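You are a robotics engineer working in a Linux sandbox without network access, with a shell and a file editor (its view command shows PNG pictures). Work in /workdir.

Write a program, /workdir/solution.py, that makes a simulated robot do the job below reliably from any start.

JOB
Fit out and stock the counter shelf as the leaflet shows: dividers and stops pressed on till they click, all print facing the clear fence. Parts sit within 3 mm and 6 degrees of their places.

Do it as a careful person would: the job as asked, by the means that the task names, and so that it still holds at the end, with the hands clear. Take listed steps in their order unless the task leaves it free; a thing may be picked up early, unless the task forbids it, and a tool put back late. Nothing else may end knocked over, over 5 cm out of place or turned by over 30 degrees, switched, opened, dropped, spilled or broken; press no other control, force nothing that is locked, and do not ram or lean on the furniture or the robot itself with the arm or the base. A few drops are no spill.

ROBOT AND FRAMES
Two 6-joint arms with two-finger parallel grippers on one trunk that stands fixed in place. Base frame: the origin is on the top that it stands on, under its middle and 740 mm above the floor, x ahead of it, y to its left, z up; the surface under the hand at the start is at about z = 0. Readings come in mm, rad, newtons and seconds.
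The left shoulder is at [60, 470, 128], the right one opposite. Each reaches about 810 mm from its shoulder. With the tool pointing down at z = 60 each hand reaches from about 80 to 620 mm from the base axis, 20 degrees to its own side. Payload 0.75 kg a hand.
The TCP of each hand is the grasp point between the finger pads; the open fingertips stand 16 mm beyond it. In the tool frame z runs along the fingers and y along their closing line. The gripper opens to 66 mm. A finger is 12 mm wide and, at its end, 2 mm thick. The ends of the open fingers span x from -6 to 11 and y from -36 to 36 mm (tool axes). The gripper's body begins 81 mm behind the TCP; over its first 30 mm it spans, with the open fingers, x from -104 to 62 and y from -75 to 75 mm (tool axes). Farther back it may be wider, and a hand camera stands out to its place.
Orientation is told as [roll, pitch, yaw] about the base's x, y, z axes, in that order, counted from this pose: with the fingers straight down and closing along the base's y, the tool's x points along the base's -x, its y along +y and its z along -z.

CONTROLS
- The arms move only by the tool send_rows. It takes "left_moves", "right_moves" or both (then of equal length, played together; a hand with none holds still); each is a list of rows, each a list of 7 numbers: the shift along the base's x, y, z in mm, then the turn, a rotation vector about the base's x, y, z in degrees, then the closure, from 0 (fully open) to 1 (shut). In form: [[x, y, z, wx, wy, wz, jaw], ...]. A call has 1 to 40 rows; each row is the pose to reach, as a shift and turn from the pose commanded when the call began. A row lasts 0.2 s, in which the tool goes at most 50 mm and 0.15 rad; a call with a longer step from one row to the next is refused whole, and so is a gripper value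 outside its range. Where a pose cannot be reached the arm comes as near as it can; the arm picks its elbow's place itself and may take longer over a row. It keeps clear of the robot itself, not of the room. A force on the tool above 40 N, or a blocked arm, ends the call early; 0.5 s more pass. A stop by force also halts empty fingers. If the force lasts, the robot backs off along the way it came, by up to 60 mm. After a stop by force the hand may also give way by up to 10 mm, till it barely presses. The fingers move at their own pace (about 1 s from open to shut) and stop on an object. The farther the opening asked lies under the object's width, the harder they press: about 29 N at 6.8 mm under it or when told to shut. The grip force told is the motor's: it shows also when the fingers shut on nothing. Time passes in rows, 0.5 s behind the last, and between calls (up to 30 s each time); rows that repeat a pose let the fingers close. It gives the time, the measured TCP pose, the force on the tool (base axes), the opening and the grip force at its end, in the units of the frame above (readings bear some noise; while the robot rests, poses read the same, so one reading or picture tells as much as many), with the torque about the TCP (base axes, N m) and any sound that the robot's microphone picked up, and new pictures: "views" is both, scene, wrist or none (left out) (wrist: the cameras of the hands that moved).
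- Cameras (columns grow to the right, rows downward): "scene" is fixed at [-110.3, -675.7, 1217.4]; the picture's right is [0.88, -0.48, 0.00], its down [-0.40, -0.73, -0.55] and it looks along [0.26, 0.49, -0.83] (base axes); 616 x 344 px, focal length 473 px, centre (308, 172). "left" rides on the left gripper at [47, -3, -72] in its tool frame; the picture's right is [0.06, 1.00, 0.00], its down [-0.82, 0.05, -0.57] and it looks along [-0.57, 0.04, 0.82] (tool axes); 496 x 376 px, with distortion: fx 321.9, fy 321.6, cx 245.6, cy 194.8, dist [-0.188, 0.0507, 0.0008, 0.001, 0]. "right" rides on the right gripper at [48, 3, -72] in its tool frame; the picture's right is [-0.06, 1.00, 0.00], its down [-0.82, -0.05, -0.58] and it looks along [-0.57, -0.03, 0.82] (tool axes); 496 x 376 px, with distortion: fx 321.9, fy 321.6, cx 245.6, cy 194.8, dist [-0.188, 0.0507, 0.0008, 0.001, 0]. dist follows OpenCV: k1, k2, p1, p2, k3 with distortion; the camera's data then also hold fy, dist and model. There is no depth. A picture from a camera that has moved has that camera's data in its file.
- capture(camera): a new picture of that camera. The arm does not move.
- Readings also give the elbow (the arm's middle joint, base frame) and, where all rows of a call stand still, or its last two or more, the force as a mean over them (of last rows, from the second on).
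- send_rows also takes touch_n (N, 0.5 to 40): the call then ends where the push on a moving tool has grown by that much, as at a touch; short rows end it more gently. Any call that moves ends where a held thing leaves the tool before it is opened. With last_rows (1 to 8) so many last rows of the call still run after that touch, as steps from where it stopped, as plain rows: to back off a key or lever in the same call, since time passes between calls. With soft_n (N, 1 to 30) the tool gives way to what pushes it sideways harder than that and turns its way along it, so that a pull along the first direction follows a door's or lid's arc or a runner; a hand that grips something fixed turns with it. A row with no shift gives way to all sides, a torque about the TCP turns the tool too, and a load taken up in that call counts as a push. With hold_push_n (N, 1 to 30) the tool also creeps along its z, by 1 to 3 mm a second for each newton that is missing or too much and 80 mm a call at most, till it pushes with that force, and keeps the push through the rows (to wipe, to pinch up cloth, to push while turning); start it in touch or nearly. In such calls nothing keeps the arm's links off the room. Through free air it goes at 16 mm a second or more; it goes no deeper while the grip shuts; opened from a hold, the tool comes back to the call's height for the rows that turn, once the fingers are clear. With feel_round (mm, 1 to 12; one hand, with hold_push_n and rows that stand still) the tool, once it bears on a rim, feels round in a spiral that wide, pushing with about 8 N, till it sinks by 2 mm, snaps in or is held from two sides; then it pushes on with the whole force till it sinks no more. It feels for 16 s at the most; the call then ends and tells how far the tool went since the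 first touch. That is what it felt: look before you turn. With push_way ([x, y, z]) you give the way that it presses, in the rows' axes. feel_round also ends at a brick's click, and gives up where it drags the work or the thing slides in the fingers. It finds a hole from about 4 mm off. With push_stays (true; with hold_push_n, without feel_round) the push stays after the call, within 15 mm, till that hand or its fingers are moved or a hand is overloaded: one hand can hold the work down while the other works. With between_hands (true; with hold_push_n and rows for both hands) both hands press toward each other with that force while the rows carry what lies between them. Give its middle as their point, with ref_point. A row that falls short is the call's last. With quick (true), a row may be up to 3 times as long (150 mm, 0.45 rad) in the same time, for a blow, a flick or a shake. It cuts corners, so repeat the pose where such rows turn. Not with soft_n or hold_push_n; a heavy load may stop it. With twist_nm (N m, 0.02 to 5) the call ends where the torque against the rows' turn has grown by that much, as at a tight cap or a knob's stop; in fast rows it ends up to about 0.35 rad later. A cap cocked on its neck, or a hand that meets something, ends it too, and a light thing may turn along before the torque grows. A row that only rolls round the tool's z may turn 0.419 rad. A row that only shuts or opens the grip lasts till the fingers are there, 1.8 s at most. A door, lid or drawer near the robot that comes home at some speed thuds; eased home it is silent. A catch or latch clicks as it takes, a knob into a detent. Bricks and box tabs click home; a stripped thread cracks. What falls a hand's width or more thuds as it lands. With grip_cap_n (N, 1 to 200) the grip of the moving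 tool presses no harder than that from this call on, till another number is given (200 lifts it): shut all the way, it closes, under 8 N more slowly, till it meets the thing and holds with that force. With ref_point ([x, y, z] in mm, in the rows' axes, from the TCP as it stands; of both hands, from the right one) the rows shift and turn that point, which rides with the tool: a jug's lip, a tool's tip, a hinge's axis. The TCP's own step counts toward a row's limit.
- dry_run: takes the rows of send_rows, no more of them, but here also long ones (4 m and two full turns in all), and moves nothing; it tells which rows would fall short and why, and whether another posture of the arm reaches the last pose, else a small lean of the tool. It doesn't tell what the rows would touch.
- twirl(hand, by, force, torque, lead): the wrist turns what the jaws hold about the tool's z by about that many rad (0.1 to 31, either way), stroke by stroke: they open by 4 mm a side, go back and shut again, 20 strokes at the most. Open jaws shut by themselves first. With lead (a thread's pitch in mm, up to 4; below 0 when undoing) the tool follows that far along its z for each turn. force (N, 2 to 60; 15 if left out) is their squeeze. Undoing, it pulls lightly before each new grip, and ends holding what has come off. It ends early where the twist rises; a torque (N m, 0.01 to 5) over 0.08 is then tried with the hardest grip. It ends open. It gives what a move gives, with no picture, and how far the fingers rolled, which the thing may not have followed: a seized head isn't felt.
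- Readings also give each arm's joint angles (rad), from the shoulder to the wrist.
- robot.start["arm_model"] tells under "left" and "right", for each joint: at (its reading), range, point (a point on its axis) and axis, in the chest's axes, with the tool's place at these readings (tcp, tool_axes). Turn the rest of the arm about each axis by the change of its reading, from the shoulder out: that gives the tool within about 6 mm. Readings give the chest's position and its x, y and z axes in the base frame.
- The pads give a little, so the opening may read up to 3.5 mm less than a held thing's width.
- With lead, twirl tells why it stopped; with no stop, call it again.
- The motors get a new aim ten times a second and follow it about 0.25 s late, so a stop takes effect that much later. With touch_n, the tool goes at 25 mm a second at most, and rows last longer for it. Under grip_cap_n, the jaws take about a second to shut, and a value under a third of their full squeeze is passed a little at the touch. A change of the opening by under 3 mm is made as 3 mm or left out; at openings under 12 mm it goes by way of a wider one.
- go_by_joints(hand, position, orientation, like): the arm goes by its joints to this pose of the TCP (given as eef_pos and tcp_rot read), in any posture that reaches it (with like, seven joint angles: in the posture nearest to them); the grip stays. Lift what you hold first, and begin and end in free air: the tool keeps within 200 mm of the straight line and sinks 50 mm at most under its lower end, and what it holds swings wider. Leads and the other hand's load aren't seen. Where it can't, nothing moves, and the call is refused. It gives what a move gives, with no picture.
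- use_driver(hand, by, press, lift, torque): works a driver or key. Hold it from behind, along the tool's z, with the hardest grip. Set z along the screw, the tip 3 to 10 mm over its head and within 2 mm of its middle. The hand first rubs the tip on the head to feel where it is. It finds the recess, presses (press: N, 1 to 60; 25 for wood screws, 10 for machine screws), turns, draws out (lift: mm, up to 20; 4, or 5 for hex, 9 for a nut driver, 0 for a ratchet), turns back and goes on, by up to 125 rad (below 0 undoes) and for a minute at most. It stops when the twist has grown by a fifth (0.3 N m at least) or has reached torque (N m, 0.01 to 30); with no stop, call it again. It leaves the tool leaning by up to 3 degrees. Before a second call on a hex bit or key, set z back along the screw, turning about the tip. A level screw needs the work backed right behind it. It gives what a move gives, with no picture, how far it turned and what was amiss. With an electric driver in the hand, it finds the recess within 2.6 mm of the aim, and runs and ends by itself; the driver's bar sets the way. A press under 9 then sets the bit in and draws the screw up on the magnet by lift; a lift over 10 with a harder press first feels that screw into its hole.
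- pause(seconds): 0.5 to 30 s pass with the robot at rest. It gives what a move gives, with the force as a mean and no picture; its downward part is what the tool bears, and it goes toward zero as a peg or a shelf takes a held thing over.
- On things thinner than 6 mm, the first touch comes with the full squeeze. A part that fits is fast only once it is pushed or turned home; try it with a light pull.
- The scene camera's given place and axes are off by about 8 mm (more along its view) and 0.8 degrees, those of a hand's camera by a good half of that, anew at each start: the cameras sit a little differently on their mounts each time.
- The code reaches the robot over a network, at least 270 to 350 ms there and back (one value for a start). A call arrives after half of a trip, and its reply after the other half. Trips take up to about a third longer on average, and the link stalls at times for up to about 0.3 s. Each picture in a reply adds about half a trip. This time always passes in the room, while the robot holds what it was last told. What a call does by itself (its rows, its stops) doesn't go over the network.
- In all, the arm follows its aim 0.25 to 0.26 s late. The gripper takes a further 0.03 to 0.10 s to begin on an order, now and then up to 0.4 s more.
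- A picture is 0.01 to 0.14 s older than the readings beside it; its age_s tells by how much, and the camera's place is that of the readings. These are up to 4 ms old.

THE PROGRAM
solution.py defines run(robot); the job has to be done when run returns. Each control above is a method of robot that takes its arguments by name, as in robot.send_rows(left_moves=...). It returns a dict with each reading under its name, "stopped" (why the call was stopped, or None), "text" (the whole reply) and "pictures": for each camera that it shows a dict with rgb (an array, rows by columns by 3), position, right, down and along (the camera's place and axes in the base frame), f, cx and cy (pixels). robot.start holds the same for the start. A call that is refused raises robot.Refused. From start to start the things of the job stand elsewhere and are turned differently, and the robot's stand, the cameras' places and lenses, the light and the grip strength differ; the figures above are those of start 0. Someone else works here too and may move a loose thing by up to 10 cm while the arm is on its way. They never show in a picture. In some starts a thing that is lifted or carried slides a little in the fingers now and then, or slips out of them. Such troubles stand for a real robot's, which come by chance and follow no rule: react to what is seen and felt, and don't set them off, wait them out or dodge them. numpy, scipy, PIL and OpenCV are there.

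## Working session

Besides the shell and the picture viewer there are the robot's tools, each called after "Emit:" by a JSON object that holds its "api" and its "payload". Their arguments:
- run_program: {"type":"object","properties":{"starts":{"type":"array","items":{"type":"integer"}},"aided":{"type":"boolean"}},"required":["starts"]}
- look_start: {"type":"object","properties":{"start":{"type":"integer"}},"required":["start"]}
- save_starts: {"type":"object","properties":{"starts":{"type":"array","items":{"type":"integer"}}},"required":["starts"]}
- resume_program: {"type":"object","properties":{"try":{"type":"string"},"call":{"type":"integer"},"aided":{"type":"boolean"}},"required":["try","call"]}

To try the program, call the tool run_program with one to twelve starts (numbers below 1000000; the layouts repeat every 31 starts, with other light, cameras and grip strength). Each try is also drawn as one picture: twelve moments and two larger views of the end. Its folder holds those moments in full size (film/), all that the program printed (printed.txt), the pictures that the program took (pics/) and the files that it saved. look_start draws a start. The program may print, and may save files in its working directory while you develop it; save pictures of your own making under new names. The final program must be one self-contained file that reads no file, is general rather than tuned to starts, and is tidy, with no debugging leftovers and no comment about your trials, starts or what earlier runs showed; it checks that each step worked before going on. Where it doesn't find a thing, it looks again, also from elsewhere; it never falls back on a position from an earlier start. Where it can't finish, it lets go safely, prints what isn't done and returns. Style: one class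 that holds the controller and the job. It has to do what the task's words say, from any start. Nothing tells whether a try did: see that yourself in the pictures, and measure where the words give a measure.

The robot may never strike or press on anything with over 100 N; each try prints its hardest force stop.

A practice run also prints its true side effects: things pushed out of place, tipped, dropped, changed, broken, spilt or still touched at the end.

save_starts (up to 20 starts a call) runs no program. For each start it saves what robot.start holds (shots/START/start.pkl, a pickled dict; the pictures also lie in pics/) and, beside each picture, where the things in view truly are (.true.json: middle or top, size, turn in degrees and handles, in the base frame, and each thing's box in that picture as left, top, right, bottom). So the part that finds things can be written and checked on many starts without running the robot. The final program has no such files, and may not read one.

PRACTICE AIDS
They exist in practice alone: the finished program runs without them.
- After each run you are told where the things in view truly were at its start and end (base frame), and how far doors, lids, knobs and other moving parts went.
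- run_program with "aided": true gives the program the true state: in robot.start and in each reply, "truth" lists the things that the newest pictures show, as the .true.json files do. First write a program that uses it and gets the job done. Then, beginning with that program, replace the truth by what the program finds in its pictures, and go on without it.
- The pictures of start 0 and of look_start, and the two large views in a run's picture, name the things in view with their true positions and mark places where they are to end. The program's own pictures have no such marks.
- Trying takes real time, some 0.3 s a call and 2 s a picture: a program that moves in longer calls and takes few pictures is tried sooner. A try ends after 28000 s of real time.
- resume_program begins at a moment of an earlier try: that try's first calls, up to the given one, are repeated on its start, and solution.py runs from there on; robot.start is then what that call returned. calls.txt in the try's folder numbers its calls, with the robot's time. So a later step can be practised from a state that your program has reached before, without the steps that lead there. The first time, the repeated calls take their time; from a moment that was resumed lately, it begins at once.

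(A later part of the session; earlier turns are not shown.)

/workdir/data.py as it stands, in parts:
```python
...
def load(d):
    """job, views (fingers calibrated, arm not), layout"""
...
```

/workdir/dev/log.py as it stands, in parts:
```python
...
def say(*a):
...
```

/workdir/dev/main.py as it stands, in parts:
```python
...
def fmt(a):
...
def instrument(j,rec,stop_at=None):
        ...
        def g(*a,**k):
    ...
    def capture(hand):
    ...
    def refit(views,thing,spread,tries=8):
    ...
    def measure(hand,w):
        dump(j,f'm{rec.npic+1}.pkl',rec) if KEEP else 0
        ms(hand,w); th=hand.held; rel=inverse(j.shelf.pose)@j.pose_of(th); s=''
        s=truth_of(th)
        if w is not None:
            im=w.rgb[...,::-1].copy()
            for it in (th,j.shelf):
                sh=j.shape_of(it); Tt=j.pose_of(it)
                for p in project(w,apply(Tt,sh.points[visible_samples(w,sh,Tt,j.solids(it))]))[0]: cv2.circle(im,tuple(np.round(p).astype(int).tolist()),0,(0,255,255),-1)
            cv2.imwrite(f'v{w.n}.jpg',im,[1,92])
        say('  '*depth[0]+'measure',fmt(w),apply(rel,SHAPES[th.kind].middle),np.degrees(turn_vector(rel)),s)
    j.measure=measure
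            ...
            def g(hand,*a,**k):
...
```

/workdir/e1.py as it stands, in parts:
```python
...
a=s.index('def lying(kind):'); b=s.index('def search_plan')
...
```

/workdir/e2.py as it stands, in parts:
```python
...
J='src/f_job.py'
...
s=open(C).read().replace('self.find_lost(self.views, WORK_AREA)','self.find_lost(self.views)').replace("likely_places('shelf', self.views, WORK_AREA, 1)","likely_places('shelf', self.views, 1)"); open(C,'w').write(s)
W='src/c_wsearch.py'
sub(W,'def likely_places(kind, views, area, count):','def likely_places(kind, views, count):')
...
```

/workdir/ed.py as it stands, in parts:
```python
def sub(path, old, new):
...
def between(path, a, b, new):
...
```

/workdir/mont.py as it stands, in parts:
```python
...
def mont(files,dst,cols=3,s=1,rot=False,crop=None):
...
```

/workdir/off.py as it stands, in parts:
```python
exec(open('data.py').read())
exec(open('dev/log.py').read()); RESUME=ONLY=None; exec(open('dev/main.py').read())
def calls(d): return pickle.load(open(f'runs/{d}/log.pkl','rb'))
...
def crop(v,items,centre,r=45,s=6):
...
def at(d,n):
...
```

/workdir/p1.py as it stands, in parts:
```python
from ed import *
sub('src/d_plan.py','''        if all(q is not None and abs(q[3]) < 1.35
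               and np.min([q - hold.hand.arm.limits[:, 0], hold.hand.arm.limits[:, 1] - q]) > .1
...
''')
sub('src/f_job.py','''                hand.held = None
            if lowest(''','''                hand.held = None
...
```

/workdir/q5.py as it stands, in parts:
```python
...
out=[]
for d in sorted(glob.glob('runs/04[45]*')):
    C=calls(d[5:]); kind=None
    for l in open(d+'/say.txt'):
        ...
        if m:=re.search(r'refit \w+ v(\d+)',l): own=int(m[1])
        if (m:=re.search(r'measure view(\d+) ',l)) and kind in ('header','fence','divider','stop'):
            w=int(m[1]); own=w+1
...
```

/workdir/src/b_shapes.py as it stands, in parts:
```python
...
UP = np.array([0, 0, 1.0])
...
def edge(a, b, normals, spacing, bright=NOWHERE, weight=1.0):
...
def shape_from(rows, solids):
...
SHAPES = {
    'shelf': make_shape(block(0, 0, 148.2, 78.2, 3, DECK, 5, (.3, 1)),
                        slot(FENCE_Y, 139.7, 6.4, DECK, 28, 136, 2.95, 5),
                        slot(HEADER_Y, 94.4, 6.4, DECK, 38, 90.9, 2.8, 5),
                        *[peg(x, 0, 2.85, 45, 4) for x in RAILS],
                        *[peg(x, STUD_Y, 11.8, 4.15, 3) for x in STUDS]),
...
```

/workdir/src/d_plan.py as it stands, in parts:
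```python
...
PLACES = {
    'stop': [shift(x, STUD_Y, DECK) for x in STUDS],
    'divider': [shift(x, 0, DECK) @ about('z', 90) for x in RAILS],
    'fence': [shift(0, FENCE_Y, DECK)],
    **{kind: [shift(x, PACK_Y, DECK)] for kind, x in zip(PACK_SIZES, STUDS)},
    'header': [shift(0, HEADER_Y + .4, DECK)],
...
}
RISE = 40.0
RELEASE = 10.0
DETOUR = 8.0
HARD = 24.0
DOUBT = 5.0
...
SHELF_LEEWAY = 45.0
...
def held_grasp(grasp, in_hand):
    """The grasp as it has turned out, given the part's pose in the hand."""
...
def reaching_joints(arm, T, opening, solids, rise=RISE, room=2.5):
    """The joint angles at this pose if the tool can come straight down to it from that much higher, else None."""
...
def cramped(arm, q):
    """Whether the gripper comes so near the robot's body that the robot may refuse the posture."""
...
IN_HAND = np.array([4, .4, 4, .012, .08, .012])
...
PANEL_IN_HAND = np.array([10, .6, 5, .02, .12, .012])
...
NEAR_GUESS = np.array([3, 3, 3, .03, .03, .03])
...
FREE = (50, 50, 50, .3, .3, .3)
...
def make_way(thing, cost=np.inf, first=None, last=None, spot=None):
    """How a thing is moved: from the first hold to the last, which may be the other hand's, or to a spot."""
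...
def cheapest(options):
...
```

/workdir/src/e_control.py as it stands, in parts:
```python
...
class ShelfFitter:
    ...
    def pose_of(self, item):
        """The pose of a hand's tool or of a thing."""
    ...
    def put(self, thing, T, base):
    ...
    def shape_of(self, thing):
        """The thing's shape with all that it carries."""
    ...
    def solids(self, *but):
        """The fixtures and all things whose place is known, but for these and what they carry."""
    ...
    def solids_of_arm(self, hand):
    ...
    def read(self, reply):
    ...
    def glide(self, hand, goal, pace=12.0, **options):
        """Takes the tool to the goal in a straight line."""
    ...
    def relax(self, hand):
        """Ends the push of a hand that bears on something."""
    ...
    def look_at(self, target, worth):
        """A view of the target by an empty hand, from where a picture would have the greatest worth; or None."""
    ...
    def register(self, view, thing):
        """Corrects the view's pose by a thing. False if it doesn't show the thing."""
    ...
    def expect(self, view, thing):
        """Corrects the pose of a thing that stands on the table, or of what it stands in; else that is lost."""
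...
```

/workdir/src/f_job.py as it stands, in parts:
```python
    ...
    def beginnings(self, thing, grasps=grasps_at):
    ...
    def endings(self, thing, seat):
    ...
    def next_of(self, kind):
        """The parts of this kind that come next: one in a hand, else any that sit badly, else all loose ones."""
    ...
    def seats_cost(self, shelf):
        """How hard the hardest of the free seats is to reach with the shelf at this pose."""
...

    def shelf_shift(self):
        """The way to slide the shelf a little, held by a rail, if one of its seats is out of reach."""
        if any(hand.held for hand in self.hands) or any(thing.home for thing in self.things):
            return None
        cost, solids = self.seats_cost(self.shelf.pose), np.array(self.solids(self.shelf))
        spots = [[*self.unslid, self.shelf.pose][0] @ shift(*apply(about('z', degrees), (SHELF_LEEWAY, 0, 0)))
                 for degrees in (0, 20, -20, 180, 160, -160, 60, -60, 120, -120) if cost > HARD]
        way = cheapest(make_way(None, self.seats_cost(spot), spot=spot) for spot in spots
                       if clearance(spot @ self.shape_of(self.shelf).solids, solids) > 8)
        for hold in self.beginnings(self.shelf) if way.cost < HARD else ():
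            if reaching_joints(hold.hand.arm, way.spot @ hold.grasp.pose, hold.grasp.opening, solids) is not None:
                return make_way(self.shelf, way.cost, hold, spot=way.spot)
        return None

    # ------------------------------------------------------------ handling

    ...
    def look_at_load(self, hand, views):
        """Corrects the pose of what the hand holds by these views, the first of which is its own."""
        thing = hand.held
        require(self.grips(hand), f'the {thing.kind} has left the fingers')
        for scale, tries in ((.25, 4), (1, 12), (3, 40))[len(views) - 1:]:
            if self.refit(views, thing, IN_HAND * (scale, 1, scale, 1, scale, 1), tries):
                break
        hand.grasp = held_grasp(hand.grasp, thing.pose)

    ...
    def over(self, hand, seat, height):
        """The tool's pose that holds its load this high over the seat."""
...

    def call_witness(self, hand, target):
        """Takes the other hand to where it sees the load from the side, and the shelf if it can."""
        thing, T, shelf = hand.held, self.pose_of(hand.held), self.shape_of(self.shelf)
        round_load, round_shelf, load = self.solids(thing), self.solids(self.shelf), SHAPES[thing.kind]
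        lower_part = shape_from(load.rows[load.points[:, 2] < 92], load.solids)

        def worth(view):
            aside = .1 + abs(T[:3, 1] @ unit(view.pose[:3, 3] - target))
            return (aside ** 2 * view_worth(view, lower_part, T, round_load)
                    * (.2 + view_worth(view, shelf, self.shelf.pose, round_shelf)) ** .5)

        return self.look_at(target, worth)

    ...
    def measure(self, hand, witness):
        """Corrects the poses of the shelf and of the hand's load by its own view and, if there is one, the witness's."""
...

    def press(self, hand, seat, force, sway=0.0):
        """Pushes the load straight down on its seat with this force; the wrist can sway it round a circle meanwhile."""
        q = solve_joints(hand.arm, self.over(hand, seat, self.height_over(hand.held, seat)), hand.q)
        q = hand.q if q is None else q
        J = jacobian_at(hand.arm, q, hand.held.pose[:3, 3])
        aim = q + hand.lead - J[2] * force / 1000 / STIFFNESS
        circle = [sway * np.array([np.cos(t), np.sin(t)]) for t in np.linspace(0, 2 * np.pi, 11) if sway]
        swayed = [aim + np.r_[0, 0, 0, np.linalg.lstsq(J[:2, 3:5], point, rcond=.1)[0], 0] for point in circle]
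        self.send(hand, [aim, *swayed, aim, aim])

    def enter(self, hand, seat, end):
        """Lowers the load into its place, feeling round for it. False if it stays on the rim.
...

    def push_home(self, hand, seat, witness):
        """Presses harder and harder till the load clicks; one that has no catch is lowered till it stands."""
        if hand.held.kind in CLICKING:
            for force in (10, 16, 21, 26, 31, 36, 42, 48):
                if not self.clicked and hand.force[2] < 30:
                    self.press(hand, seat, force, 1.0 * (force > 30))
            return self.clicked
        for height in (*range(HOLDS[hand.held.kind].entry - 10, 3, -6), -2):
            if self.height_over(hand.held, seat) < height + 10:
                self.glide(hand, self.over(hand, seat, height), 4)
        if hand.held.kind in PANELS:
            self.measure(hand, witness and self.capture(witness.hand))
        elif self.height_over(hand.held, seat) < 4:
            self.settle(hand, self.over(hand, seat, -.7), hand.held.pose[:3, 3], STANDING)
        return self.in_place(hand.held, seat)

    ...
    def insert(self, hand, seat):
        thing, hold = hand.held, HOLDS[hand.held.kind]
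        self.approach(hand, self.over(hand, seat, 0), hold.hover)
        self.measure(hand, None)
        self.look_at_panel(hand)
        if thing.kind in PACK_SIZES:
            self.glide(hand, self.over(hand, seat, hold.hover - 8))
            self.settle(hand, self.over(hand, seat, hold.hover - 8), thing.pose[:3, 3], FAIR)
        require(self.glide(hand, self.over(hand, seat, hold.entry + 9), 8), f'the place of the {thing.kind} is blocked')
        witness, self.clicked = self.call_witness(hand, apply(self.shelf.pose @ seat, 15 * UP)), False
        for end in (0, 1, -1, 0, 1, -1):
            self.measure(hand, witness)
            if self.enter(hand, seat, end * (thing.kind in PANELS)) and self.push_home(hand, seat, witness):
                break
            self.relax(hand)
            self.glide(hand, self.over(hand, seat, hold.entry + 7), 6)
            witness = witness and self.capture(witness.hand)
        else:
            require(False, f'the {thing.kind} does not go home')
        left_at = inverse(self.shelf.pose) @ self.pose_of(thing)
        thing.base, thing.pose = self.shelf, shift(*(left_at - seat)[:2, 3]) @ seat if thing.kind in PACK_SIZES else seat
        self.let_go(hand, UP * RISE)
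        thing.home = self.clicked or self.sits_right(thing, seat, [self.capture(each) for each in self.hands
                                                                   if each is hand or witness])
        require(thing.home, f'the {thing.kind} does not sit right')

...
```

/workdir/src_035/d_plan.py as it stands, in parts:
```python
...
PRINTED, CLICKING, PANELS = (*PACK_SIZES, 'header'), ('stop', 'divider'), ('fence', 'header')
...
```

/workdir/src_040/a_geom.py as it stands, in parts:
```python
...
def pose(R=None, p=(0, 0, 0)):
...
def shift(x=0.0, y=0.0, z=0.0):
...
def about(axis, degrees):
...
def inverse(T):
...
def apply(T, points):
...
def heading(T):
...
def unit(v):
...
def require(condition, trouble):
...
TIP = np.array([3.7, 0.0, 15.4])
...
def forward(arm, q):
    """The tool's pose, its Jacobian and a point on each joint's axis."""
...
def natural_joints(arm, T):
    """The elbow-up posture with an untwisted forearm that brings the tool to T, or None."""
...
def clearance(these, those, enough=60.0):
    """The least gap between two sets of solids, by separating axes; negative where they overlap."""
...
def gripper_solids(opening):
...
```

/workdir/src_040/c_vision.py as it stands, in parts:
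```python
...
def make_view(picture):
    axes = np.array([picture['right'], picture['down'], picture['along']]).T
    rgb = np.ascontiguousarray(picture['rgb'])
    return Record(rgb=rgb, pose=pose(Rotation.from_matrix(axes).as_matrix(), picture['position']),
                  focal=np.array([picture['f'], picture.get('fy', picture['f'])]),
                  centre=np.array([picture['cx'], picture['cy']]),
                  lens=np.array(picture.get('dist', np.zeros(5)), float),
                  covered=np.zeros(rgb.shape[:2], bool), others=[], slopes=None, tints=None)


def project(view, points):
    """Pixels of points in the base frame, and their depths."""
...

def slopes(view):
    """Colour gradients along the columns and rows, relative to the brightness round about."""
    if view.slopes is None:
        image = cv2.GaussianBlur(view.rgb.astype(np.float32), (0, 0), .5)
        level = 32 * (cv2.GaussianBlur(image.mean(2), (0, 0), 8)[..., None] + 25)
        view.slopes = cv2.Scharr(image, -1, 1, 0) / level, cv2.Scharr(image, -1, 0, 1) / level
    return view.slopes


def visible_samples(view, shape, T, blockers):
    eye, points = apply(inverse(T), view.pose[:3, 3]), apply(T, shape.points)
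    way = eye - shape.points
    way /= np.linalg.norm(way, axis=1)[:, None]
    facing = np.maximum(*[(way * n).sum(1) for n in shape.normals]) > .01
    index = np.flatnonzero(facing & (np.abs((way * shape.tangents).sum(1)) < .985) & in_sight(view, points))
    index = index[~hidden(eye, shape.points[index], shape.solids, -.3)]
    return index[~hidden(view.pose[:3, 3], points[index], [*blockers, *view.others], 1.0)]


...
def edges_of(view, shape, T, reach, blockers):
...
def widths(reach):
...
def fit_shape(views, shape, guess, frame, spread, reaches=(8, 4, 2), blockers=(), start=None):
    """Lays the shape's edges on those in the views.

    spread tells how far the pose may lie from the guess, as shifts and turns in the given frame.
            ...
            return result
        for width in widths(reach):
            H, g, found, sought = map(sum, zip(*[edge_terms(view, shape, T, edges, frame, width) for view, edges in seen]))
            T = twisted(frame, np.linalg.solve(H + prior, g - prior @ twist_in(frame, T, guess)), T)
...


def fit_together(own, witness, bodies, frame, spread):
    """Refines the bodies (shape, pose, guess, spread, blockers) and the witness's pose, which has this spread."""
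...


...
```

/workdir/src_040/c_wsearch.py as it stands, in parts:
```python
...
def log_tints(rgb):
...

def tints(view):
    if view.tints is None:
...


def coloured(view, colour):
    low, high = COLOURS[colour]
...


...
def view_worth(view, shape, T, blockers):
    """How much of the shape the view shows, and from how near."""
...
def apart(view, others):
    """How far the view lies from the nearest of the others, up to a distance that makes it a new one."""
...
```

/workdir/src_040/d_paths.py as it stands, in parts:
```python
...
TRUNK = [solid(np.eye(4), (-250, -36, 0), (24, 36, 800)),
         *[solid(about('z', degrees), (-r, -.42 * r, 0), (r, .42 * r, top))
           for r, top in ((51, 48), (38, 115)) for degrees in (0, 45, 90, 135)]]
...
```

View /workdir/v/a.png

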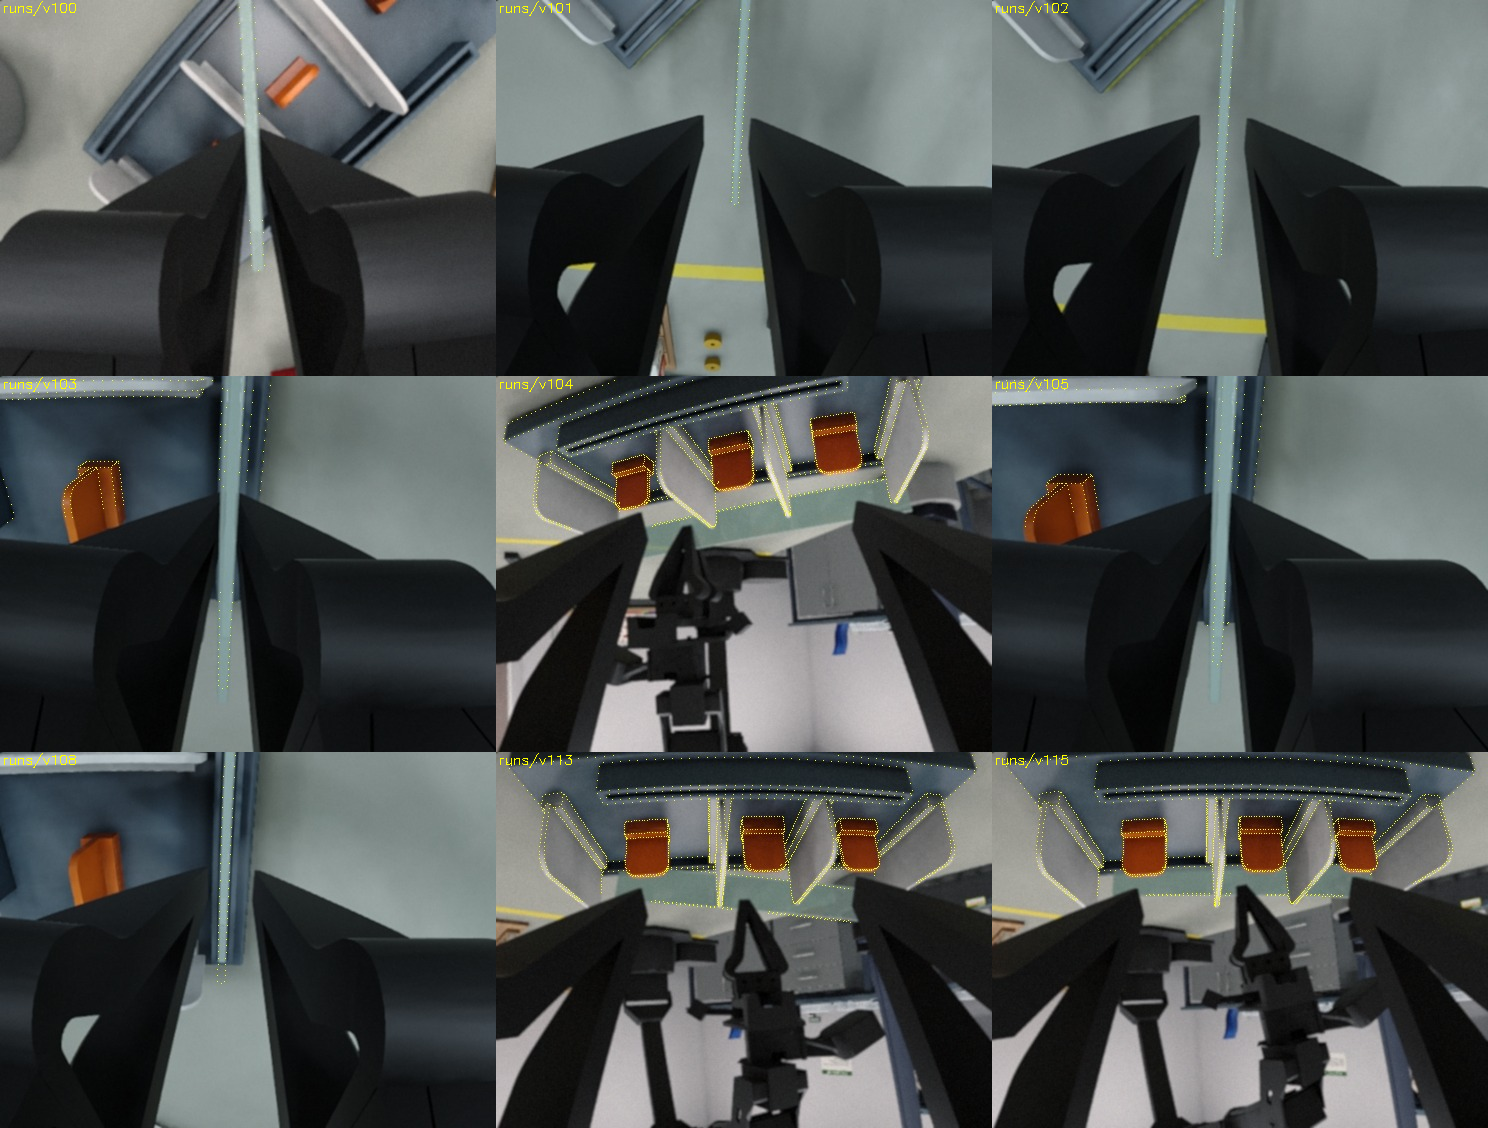

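```bash
cd /workdir && sed -i "s/glob.glob('runs\/04\[45\]\*')/sum([glob.glob(f'runs\/{a}*') for a in sys.argv[1:]],[])/; s/    C=calls(d\[5:\]); kind=None/    if not os.path.exists(d+'\/log.pkl'): continue\n    C=calls(d[5:]); kind=None/; s/kind in ('header','fence','divider','stop')/kind in ('header',) and (w:=int(m[1]))<170/" q5.py && python3 q5.py 044 045 046 047 && cat > r6.py <<'E'
from off import *
M=pickle.load(open('meas.pkl','rb'))
for d,kind,j,O,W in M:
    if d==sys.argv[1] and W.n==int(sys.argv[2]):
        h=O.hand; j.capture=lambda hand:O; th=h.held; W.others=j.solids_of_arm(h); j.measure(h,W)
        T=j.pose_of(th); ims=[]
        for v in (W,O):
            items=[(j.shape_of(it),j.pose_of(it),j.solids(it)) for it in (th,j.shelf)]
            im=cv2.resize(v.rgb[...,::-1],None,fx=1.5,fy=1.5,interpolation=cv2.INTER_CUBIC)
            for sh,Tt,bl in items:
                for p in project(v,apply(Tt,sh.points[visible_samples(v,sh,Tt,bl)]))[0]: cv2.circle(im,tuple(np.round((p+.5)*1.5-.5).astype(int).tolist()),0,(0,255,255),-1)
            ims.append(im)
        for v in (W,O):
            items=[(j.shape_of(it),j.pose_of(it),j.solids(it)) for it in (th,j.shelf)]
            c=apply(T,(0,0,10)) if v is W else j.pose_of(h)[:3,3]+45*unit(j.pose_of(h)[:3,0])*(1,1,0)
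            ims.append(crop(v,items,c,62,6))
        mont(ims,'v/a.png',2)
E
python3 r6.py 047_start103 152
```

```text
106
```

View /workdir/v/a.png

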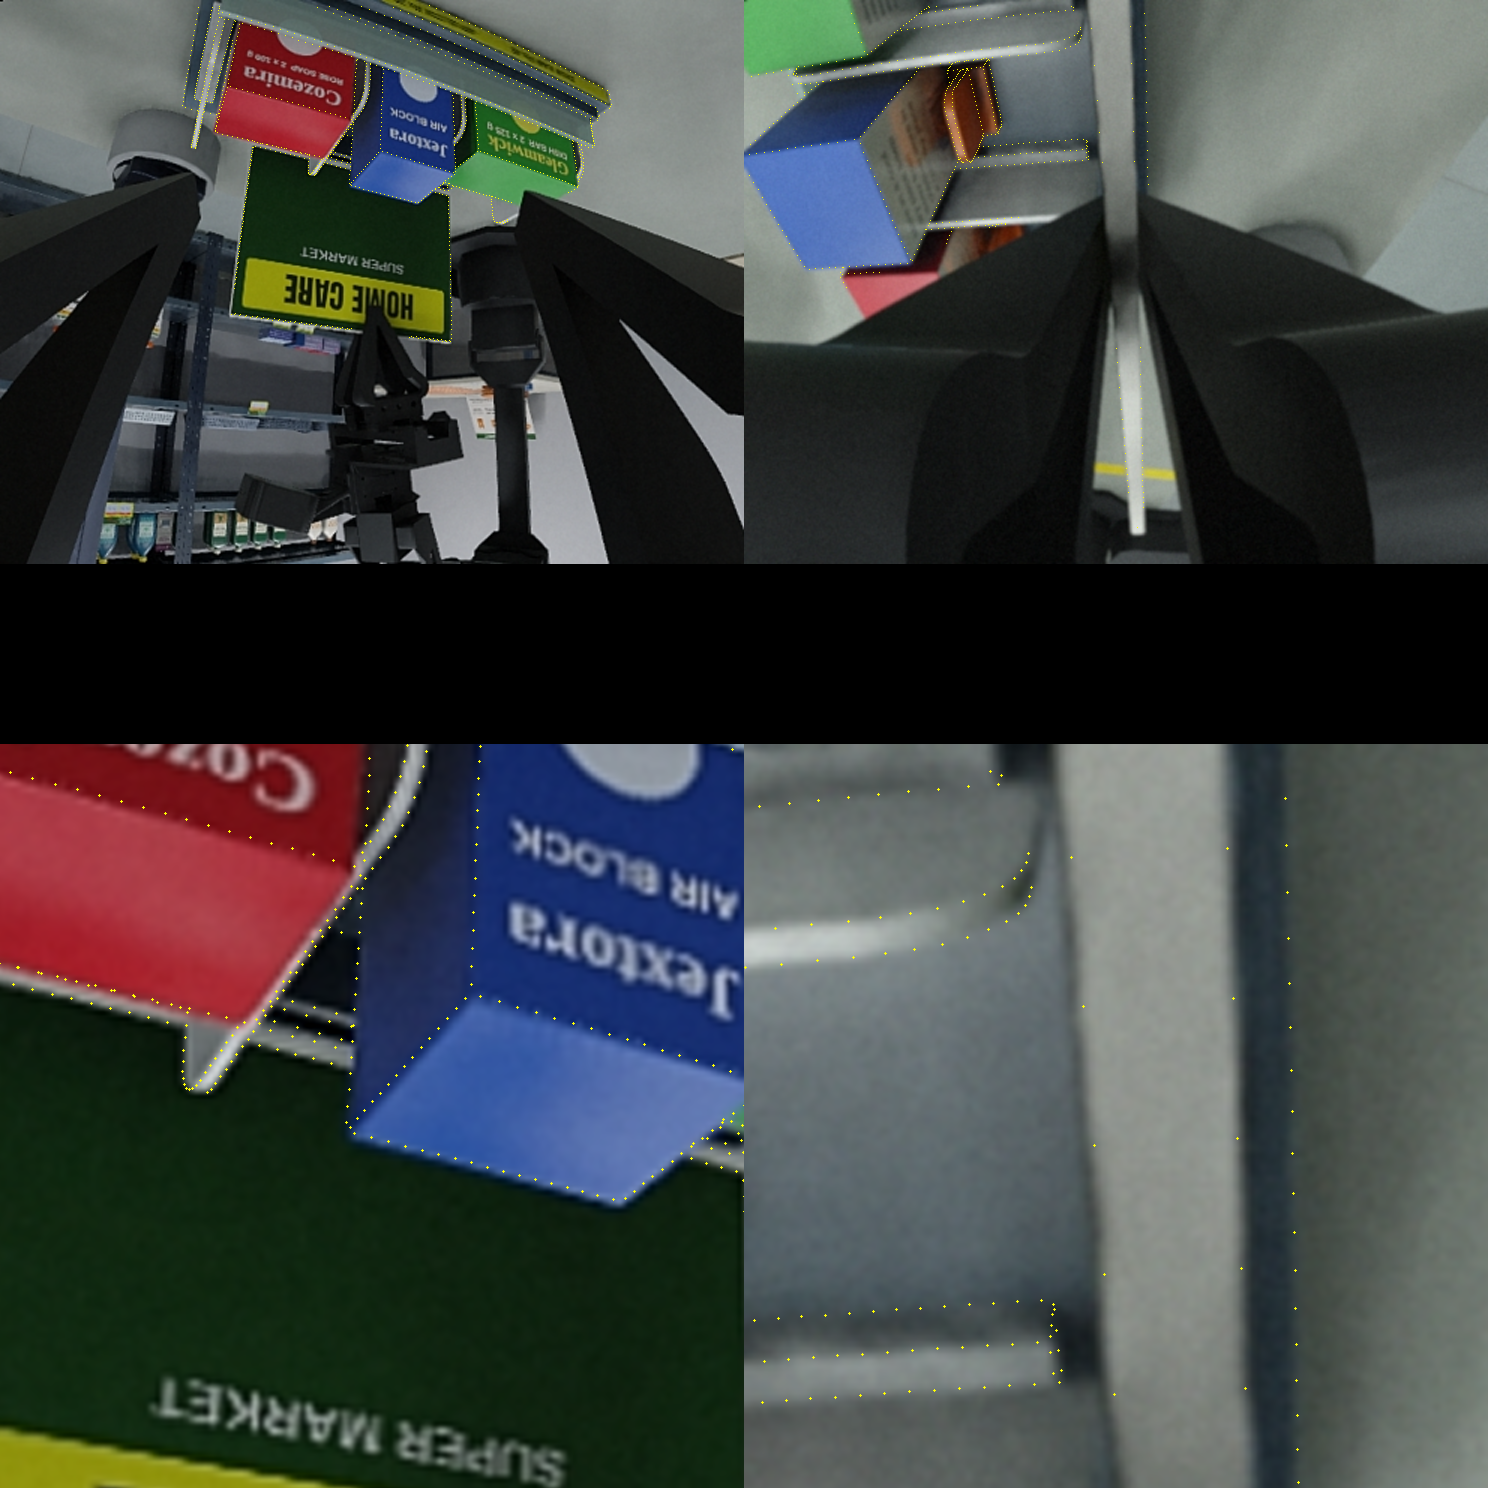

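```bash
cd /workdir && cat > e.py <<'E'
exec(open('ed.py').read())
sub('src/c_vision.py',", others=[], slopes=None, tints=None)",", others=[])")
between('src/c_vision.py',"def slopes(view):","def visible_samples",'''def remembered(function):
    """The function of a view, with its results kept for the latest few pictures."""
    kept = {}

    def look_up(view):
        key = id(view.rgb)
        kept[key] = kept.pop(key, None) or (view.rgb, function(view))
        if len(kept) > 6:
            del kept[next(iter(kept))]
        return kept[key][1]

    return look_up


@remembered
def slopes(view):
    """Colour gradients along the columns and rows, relative to the brightness round about."""
    image = cv2.GaussianBlur(view.rgb.astype(np.float32), (0, 0), .5)
    level = 32 * (cv2.GaussianBlur(image.mean(2), (0, 0), 8)[..., None] + 25)
    return cv2.Scharr(image, -1, 1, 0) / level, cv2.Scharr(image, -1, 0, 1) / level


''')
between('src/c_wsearch.py',"def tints(view):","def coloured",'''@remembered
def tints(view):
    return log_tints(cv2.GaussianBlur(view.rgb.astype(np.float32), (0, 0), .9)) - view.hand.table


''')
between('src/c_vision.py',"def fit_together","        for width in widths(reach):\n            H, g = prior.copy()",'''def fit_together(own, witnesses, bodies, frame, spread):
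    """Refines the bodies (shape, pose, guess, spread, blockers) and the witnesses' poses, which have this spread."""
    movers = [*bodies, *witnesses]
    prior = np.diag(1 / np.ravel([body.spread for body in bodies] + [spread] * len(witnesses)) ** 2)
    blocks = np.eye(len(prior)).reshape(len(movers), 6, -1)
    for view in witnesses:
        view.guess = view.pose
    for reach in (3, 2):
        seen = [(view, body, block - eye, edges)
                for body, block in zip(bodies, blocks) for view, eye in zip([own, *witnesses], [0, *blocks[len(bodies):]])
                if (edges := edges_of(view, body.shape, body.pose, reach, body.blockers))]
''')
sub('src/f_job.py',"(3, 40))[len(views) - 1:]:","(3, 40))[len(views) > 1:]:")
between('src/f_job.py',"    def call_witness","    def press(",'''    def call_witness(self, hand, target, axis, earlier=()):
        """A view by the other hand along this axis of the load, also of the shelf if it can, unlike the earlier ones."""
        thing, T, shelf = hand.held, self.pose_of(hand.held), self.shape_of(self.shelf)
        round_load, round_shelf, load = self.solids(thing), self.solids(self.shelf), SHAPES[thing.kind]
        lower_part = shape_from(load.rows[load.points[:, 2] < 92], load.solids)

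        def worth(view):
            in_line = .1 + abs(T[:3, axis] @ unit(view.pose[:3, 3] - target))
            return (in_line ** 2 * view_worth(view, lower_part, T, round_load) * (100 + apart(view, earlier))
                    * (.2 + view_worth(view, shelf, self.shelf.pose, round_shelf)) ** .5)

        return self.look_at(target, worth)

    def call_witnesses(self, hand, seat, earlier):
        """Views of the load over its seat: onto its face and, as the tall header may lean, first along that."""
        axes, target = (0, 1) if hand.held.kind == 'header' else (1,), apply(self.shelf.pose @ seat, 15 * UP)
        return [view for axis in axes if (view := self.call_witness(hand, target, axis, earlier))]

    def look_at_panel(self, hand):
        """Measures a held panel face on, by the other hand: it sags and slides, and its own hand sees only its edge."""
        thing = hand.held
        middle = apply(self.pose_of(thing), SHAPES[thing.kind].middle)
        if thing.kind in PANELS and (witness := self.call_witness(hand, middle, 1)):
            self.register(witness, self.shelf)
            self.refit([witness], thing, PANEL_IN_HAND, 40)
            hand.grasp = held_grasp(hand.grasp, thing.pose)

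    def measure(self, hand, witnesses):
        """Corrects the poses of the shelf and of the hand's load by its own view and those of any witnesses."""
        own, items = self.capture(hand), (hand.held, self.shelf)
        if len(visible_samples(own, self.shape_of(self.shelf), self.shelf.pose, self.solids(self.shelf))) > 80:
            self.expect(own, self.shelf)
        elif witnesses and self.register(witnesses[-1], hand.held):
            self.expect(witnesses[-1], self.shelf)
        witnesses = [view for view in witnesses if self.register(view, self.shelf)]
        self.look_at_load(hand, [own, *witnesses])
        if witnesses:
            bodies = [Record(shape=self.shape_of(item), pose=self.pose_of(item), guess=self.pose_of(item), spread=spread,
                             blockers=self.solids(item)) for item, spread in zip(items, (IN_HAND, NEAR_GUESS))]
            fit_together(own, witnesses, bodies, self.pose_of(hand) @ shift(*TIP), FREE)
            for item, body in zip(items, bodies):
                self.put(item, body.pose, item.base)

''')
sub('src/f_job.py',"def push_home(self, hand, seat, witness):","def push_home(self, hand, seat, witnesses):")
sub('src/f_job.py',"self.measure(hand, witness and self.capture(witness.hand))","self.measure(hand, [self.capture(view.hand) for view in witnesses[:1]])")
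sub('src/f_job.py',"        self.measure(hand, None)\n","        self.measure(hand, [])\n")
between('src/f_job.py',"        witness, self.clicked = self.call_witness(","        else:\n            require(False, f'the {thing.kind} does not go home')",'''        witnesses, self.clicked = [], False
        for end, aside in PANEL_TRIES if thing.kind in PANELS else [(0, 0)] * 6:
            witnesses, aim = self.call_witnesses(hand, seat, witnesses), seat @ shift(y=aside)
            self.measure(hand, witnesses)
            if self.enter(hand, aim, end) and self.push_home(hand, aim, witnesses):
                break
            self.relax(hand)
            self.glide(hand, self.over(hand, seat, hold.entry + 7), 6)
''')
sub('src/f_job.py',"if each is hand or witness])","if each is hand or witnesses])")
sub('src/d_plan.py',"RISE = 40.0\n","# The tries to enter a panel: the end that goes in first, and how far to its side it is aimed.\nPANEL_TRIES = [(0, 0), (1, 0), (-1, 0), (1, 1.6), (-1, -1.6), (0, 0)]\nRISE = 40.0\n")
sub('dev/main.py',"        if w is not None:\n","        W=w; w=W[-1] if W else None\n        for w in W:\n")
sub('dev/main.py',"'measure',fmt(w),","'measure',fmt(w) if w else None,")
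E
python3 e.py; ./mk.sh None None; grep -n "^== header" runs/047_start105/say.txt | head -1; cat > r7.py <<'E'
from off import *
np.set_printoptions(precision=3)
for d in ('047_start105','045_start74'):
    n=int(next(l for l in open(f'runs/{d}/say.txt') if l.startswith('== header')).split('#')[1])
    j=at(d,n); th=j.next_of('header')[0]; print(j.shelf.pose[:3,3],heading(j.shelf.pose), len(j.permitted), sum(j.permitted.values()), j.seats_cost(j.shelf.pose))
    j.permitted={}
    for l in j.endings(th,PLACES['header'][0])[:24]:
        q=natural_joints(l.hand.arm,j.shelf.pose@l.seat@l.grasp.pose)
        print(l.hand.name,fmt(l.grasp),round(l.cost,1),l.grasp.pose[:3,2].round(2),q,cramped(l.hand.arm,q),round(clearance(forward(l.hand.arm,q)[0]@gripper_solids(66),TRUNK)))
C=calls('047_start105')
for n,k,r in C[-30:]:
    if n=='dry_run': print(len(list(k.values())[0]),r['text'][:260])
E
python3 r7.py | cut -c1-280
```

```text
2469 lines
418:== header #786
[168.155 -17.667   0.722] 97.89731107177269 105 89 48.0
[168.187 -17.824   1.35 ] 97.9172467997276 97 79 22.064982416781707
right g(x-60 c9.4) 22.1 [ 0.57 -0.   -0.82] [ 1.324 -0.209  2.219  0.39   0.574  2.441] False 56
```

```bash
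cd /workdir && cat > r8.py <<'E'
from off import *
np.set_printoptions(precision=3)
d='047_start105'
n=int(next(l for l in open(f'runs/{d}/say.txt') if l.startswith('== ')).split('#')[1])
j=at(d,n); solids=np.array(j.solids(j.shelf)); print(j.seats_cost(j.shelf.pose))
B=j.beginnings(j.shelf); print(len(B))
for deg in (0,20,-20,180,160,-160,60,-60,120,-120,90,-90):
    spot=j.shelf.pose@shift(*apply(about('z',deg),(45,0,0)))
    print(deg,spot[:2,3].round(),round(j.seats_cost(spot),1),round(clearance(spot@j.shape_of(j.shelf).solids,solids),1),sum(reaching_joints(h.hand.arm,spot@h.grasp.pose,h.grasp.opening,solids) is not None for h in B))
print(fmt(j.shelf_shift()))
E
python3 r8.py; grep -m12 -E "^(==|plan|slide)" runs/047_start105/say.txt
```

```text
48.0
68
0 [162.  26.] 48.0 2.3 59
20 [147.  22.] 48.0 7.0 53
-20 [177.  26.] 48.0 2.9 56
180 [174. -63.] 7.3 -3.6 54
160 [158. -62.] 48.0 -0.9 45
-160 [189. -58.] 4.9 -0.9 58
60 [126.  -1.] 48.0 -7.0 39
-60 [203.  10.] 5.8 8.0 65
120 [132. -46.] 48.0 -7.0 33
-120 [210. -35.] 3.2 -0.2 67
90 [123. -24.] 48.0 -10.0 37
-90 [212. -12.] 3.3 -3.1 67
None
== stop #108
plan(stop) -> way(25.7 leftg(x0 c0.0) spot[300  21  10])
== stop #142
plan(stop) -> way(9.7 rightg(x0 c0.0) > leftg(x0 c1.0) meet)
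== stop #186
plan(stop) -> way(10.6 leftg(x0 c0.1) > rightg(x0 c1.8) meet)
== stop #227
plan(stop) -> way(21.9 leftg(x0 c0.4) spot[ 90 270   0])
== stop #246
plan(stop) -> way(9.4 leftg(x0 c1.4) > rightg(x0 c0.0) meet)
== divider #293
plan(divider) -> way(0.0 leftg(x0 c0.0) > leftg(x0 c0.0))
```

```bash
cd /workdir && cat > r9.py <<'E'
from off import *
done={}
for d in sorted(glob.glob('runs/0[34]*_start*'))[::-1]:
    s=int(d.split('start')[1])%31
    F=glob.glob(d+'/state*.pkl')
    if s in done or not F or not os.path.exists(d+'/views.pkl'): continue
    n=min(int(os.path.basename(f)[5:-4]) for f in F)
    if n>140: continue
    j=at(d[5:],n); t=time.time(); c=j.seats_cost(j.shelf.pose); t=time.time()-t
    done[s]=1
    print(s,d[5:],j.shelf.pose[:2,3].round(),round(heading(j.shelf.pose)),round(c,1),[round(float(j.seats_cost(shift(x,y)@j.shelf.pose)),1) for x,y in ((4,0),(-4,0),(0,4),(0,-4))] if c>3 else '',f'{t:.1f}s')
E
python3 r9.py | sort -n
```

```text
0 046_start93 [259. -53.] -90 0.0  0.0s
1 046_start94 [288.  -3.] 88 0.0  0.0s
2 046_start95 [ 150. -244.] 126 5.9 [5.4, 7.1, 6.3, 5.6] 0.1s
3 046_start96 [214.  -2.] 106 1.0  0.1s
4 046_start97 [260.  -2.] -90 0.1  0.0s
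5 031_start5 [ 216. -178.] -144 0.1  0.0s
6 047_start99 [264.  -4.] -99 0.0  0.0s
7 047_start100 [311. -97.] -89 0.0  0.0s
8 047_start101 [262. -94.] -89 0.0  0.0s
9 047_start102 [259. -51.] -90 0.0  0.0s
10 047_start103 [196. -97.] 108 0.9  0.1s
11 047_start104 [281.  -2.] 93 0.0  0.0s
12 047_start105 [168. -18.] 98 48.0 [17.2, 48.0, 48.0, 48.0] 0.3s
13 047_start106 [247. -15.] -23 2.8  0.1s
14 041_start14 [230.  11.] 35 1.8  0.1s
15 047_start108 [349.  25.] 3 1.8  0.1s
16 045_start47 [268.   0.] -137 0.4  0.0s
17 041_start17 [250. -89.] -131 0.0  0.0s
18 041_start18 [254.   0.] -90 0.0  0.0s
19 041_start19 [271.  -8.] -16 1.1  0.1s
20 046_start82 [ 228. -111.] -14 48.0 [48.0, 48.0, 48.0, 48.0] 0.1s
21 044_start21 [262.  30.] -157 1.8  0.1s
22 044_start22 [199. -93.] -93 4.5 [3.5, 5.6, 4.9, 4.3] 0.3s
23 044_start23 [227.  68.] -89 0.9  0.1s
24 044_start24 [262. -48.] -90 0.0  0.0s
25 044_start25 [310. -98.] -89 0.0  0.0s
26 044_start26 [217. -42.] -69 1.4  0.1s
27 044_start27 [ 314. -103.] -91 0.0  0.0s
28 046_start90 [237. -46.] -12 48.0 [48.0, 48.0, 48.0, 48.0] 0.1s
29 045_start60 [269.  11.] 75 0.0  0.0s
30 045_start61 [227.  55.] -143 2.8  0.1s
```

```bash
cd /workdir && cat > e.py <<'E'
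exec(open('ed.py').read())
between('src/f_job.py',"    def shelf_shift(self):","    # ------------------------------------------------------------ handling",'''    def shelf_shift(self):
        """The way to slide the shelf a little, held by a rail, if one of its seats is all but out of reach."""
        if any(hand.held for hand in self.hands) or any(thing.home for thing in self.things) or self.unslid[2:]:
            return None
        cost, solids = self.seats_cost(self.shelf.pose), np.array(self.solids(self.shelf))
        spots = [[*self.unslid, self.shelf.pose][0] @ shift(*apply(about('z', degrees), (part * SHELF_LEEWAY, 0, 0)))
                 for part in (1, .75, .5) for degrees in range(0, 360, 20) if cost > HARD / 2]
        way = cheapest(make_way(None, self.seats_cost(spot) + 3 * abs(unit(spot[:2, 3] - self.shelf.pose[:2, 3]) @ spot[:2, 1]), spot=spot)
                       for spot in spots if clearance(spot @ self.shape_of(self.shelf).solids, solids) > 8)
        for hold in self.beginnings(self.shelf) if way.cost < cost - DOUBT else ():
            if reaching_joints(hold.hand.arm, way.spot @ hold.grasp.pose, hold.grasp.opening, solids) is not None:
                return make_way(self.shelf, way.cost, hold, spot=way.spot)
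        return None

''')
sub('src/f_job.py','''        spots = [[*self.unslid, self.shelf.pose][0] @ shift(*apply(about('z', degrees), (part * SHELF_LEEWAY, 0, 0)))
                 for part in (1, .75, .5) for degrees in range(0, 360, 20) if cost > HARD / 2]
        way = cheapest(make_way(None, self.seats_cost(spot) + 3 * abs(unit(spot[:2, 3] - self.shelf.pose[:2, 3]) @ spot[:2, 1]), spot=spot)
                       for spot in spots if clearance(spot @ self.shape_of(self.shelf).solids, solids) > 8)
''','''        spots = [[*self.unslid, self.shelf.pose][0] @ shift(*apply(about('z', degrees), (part * SHELF_LEEWAY, 0, 0)))
                 for part in (1, .75, .5) for degrees in range(0, 360, 20) if cost > HARD / 2]
        way = cheapest(make_way(None, self.seats_cost(spot), spot=spot) for spot in spots
                       if clearance(spot @ self.shape_of(self.shelf).solids, solids) > 8)
''')
E
python3 e.py; cat > r8.py <<'E'
from off import *
for d in ('047_start105','045_start74','046_start82','046_start90'):
    n=int(next(l for l in open(f'runs/{d}/say.txt') if l.startswith('== ')).split('#')[1])
    j=at(d,n); t=time.time(); w=j.shelf_shift(); print(d,fmt(w),w and (inverse(j.shelf.pose)@w.spot)[:2,3],time.time()-t)
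E
python3 r8.py; grep -B14 -A3 -m1 "sits_right(blue" runs/047_start102/say.txt | cut -c1-150;  grep -B24 -A1 -m1 "sits_right(blue" runs/047_start101/say.txt | cut -c1-150
```

```text
047_start105 way(4.6 leftg(x-24 c0.7) spot[199 -31   0]) [-16.9 -29.2] 9.682009220123291
045_start74 way(4.4 leftg(x-24 c0.7) spot[199 -30   0]) [-16.9 -29.2] 9.793951988220215
046_start82 way(8.2 rightg(x-24 c0.6) spot[268 -91   0]) [34.5 28.9] 3.5753395557403564
046_start90 way(2.8 leftg(x-24 c0.6) spot[282 -40   0]) [42.3 15.4] 4.345346212387085
  register(view139 shelf) -> True 0.76/1433
  refit blue v140l 0.72/212 [0.1 0.2 0.3] [-0.6 -0.1  0. ] 
  measure view139 [  6.9 -34.1  84.7] [-0.4 -0.6 -0.4] true [  6. -35.  85.] yaw 0 tilt 1
    glide 1 [-2.   1.2 15. ] yaw 0.21 F [-1.5  7.  -1.5]
    settle 8 [-0.5  1.3 13.7] yaw 0.25 F [-1.7  6.  -1.5]
    glide 1 [1.3 1.6 9.6] yaw 0.17 F [ 1.7 -2.4  0.5]
    press (7, 0) [-1.1 -0.1  6.7] yaw -0.09 F [ 0.  -2.1  0.3]
  enter(left [ 10 -32  18] 0) -> True
    glide 1 [-0.1  1.9 -0.2] yaw 0.08 F [ 1.2 -0.3 10.8]
    settle 8 [ 0.1  0.7 -0.5] yaw 0.24 F [ 2.9  0.5 10.5]
  push_home(left [ 10 -32  18] view139) -> True
    register(view141 shelf) -> True 0.68/593
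    register(view142 shelf) -> True 0.77/1433
    refit blue v141l 0.75/218 [-4.6  0.6  0.7] [ 0.4 -2.  -0.1] 
  sits_right(blue [ 10 -32  18] ) -> False [-0.7 -2.3  0.8] true [  9. -37.  64.] yaw 0 tilt 3
  TROUBLE the blue does not sit right
recover() #893 t1403 r912
== blue #893
    glide 1 [-1.5 -0.6 14.7] yaw 0.19 F [ 0.4 -0.6  0. ]
    settle 3 [ 0.   0.1 13.5] yaw -0.01 F [-1.4 -3.3 -1.1]
    glide 1 [-3.7  1.9  9.9] yaw 0.07 F [-0.4  1.2  5.9]
    press (7, 0) [-2.8  1.7  9.8] yaw 0.08 F [1.2 0.  6.6]
    press (7, 2) [-0.6  1.1  8.9] yaw -0.05 F [0.1 0.  8.6]
    press (7, 3.5) [1.1 2.2 7.7] yaw 0.07 F [ 0.2 -3.1  7.2]
  enter(right [ 10 -32  18] 0) -> False
  glide 1 [-1.2  1.3 18.6] yaw 0.05 F [ 0.3  0.2 -2.3]
  refit shelf v115r 0.74/424 [-0.3 -0.2 -0.6] [-0.  -0.3 -0. ] 
  register(view114 shelf) -> True 0.72/1362
  refit blue v115r 0.74/174 [0.1 1.7 0.5] [ 4.  -0.2 -0.2] 
  measure view114 [  7.  -31.1  82.5] [ 0.4  4.  -0.1] true [  6. -31.  84.] yaw 0 tilt 4
    glide 1 [ 0.3  0.5 14.4] yaw -0.20 F [-1.4 -3.2 -1.4]
    settle 0 [ 0.3  0.5 14.4] yaw -0.20 F [-1.4 -3.2 -1.4]
    glide 1 [-2.4  1.3 10.2] yaw 0.09 F [-0.1 -0.8  6. ]
    press (7, 0) [-1.   1.   9.6] yaw 0.11 F [-0.5 -1.   6.6]
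    press (7, 2) [2.1 0.8 8.5] yaw 0.11 F [-0.5 -1.5 10. ]
    press (7, 3.5) [2.9 1.2 7.5] yaw 0.25 F [-0.3 -2.6  7.3]
  enter(right [ 10 -32  18] 0) -> True
    glide 1 [-1.9  0.4  4.4] yaw -0.26 F [-1.7 -4.  14.9]
  push_home(right [ 10 -32  18] view114) -> True
    register(view116 shelf) -> True 0.72/1362
    register(view117 shelf) -> True 0.66/692
    refit blue v116l 0.27/214 [-0.2  1.8  2.9] [ 0.2  0.3 -0.1] FAILED
  sits_right(blue [ 10 -32  18] ) -> False [-1.9  0.4  0. ] true [ 14. -32.  68.] yaw 0 tilt 14
  TROUBLE the blue does not sit right
```

```bash
cd /workdir && cat > r10.py <<'E'
import re,glob,collections,sys,numpy as np
S=collections.defaultdict(collections.Counter); J=collections.defaultdict(list)
for d in sorted(sum([glob.glob(f'runs/{a}*') for a in sys.argv[1:]],[])):
    kind=None; last=None; prev=None
    L=open(d+'/say.txt').read().split('\n')
    for i,l in enumerate(L):
        if m:=re.match(r'== (\w+)',l): kind=m[1]; kind='pack' if kind in('red','green','blue') else kind
        if m:=re.match(r' +(glide|press \(7, [\d.]+\))',l): last=m[1]
        if (m:=re.match(r'    settle \d+ \[([^\]]*)\]',l)) and (g:=re.match(r'    glide \d+ \[([^\]]*)\]',L[i+1])) and ('enter' in L[i+2] or 'press (7' in L[i+2]):
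            J[kind].append(np.array(g[1].split(),float)-np.array(m[1].split(),float))
        if m:=re.match(r' +enter\(.* (-?\d)\) -> (\w+)',l):
            nxt=next((x for x in L[i:i+25] if 'push_home' in x),'') if m[2]=='True' else ''
            if m[1]=='0': S[kind][(last if m[2]=='True' else 'no')+('' if not nxt or 'True' in nxt else ' FAIL')]+=1
            else: S[kind]['tip '+m[2]+('' if not nxt or 'True' in nxt else ' FAIL')]+=1
for k in S: print(k,dict(S[k]),'jitter',np.mean(J[k],0).round(1),np.std(J[k],0).round(1))
E
python3 r10.py 044 045 046 047 | sed 's/press (7, /p/g'
```

```text
stop {'p0)': 44, 'p2)': 35, 'glide': 14, 'p3.5)': 6, 'no': 6} jitter [-0.3  0.3 -5. ] [1.2 1.1 1.6]
divider {'p0)': 79, 'glide': 28, 'p0) FAIL': 1, 'p2)': 18, 'p3.5)': 6, 'p3.5) FAIL': 2, 'p2) FAIL': 1, 'no': 1} jitter [ 0.   0.1 -5.3] [1.2 1.2 1.7]
fence {'no': 2, 'tip True': 3, 'glide': 9, 'p2)': 5, 'p0)': 8, 'p3.5)': 7, 'glide FAIL': 1} jitter [-0.   0.8 -4.4] [1.6 1.5 2.6]
pack {'p0)': 48, 'glide': 38, 'p2)': 10, 'p2) FAIL': 1, 'p3.5)': 7, 'no': 3, 'p3.5) FAIL': 1} jitter [-0.3  0.2 -5.5] [1.5 1.3 1.9]
header {'no': 45, 'tip True': 18, 'glide': 6, 'p2)': 2, 'p0) FAIL': 1, 'tip False': 55, 'tip True FAIL': 9, 'p3.5)': 2, 'p2) FAIL': 2, 'p0)': 3} jitter [ 1.6 -0.6 -5.2] [2.5 1.4 2.2]
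```

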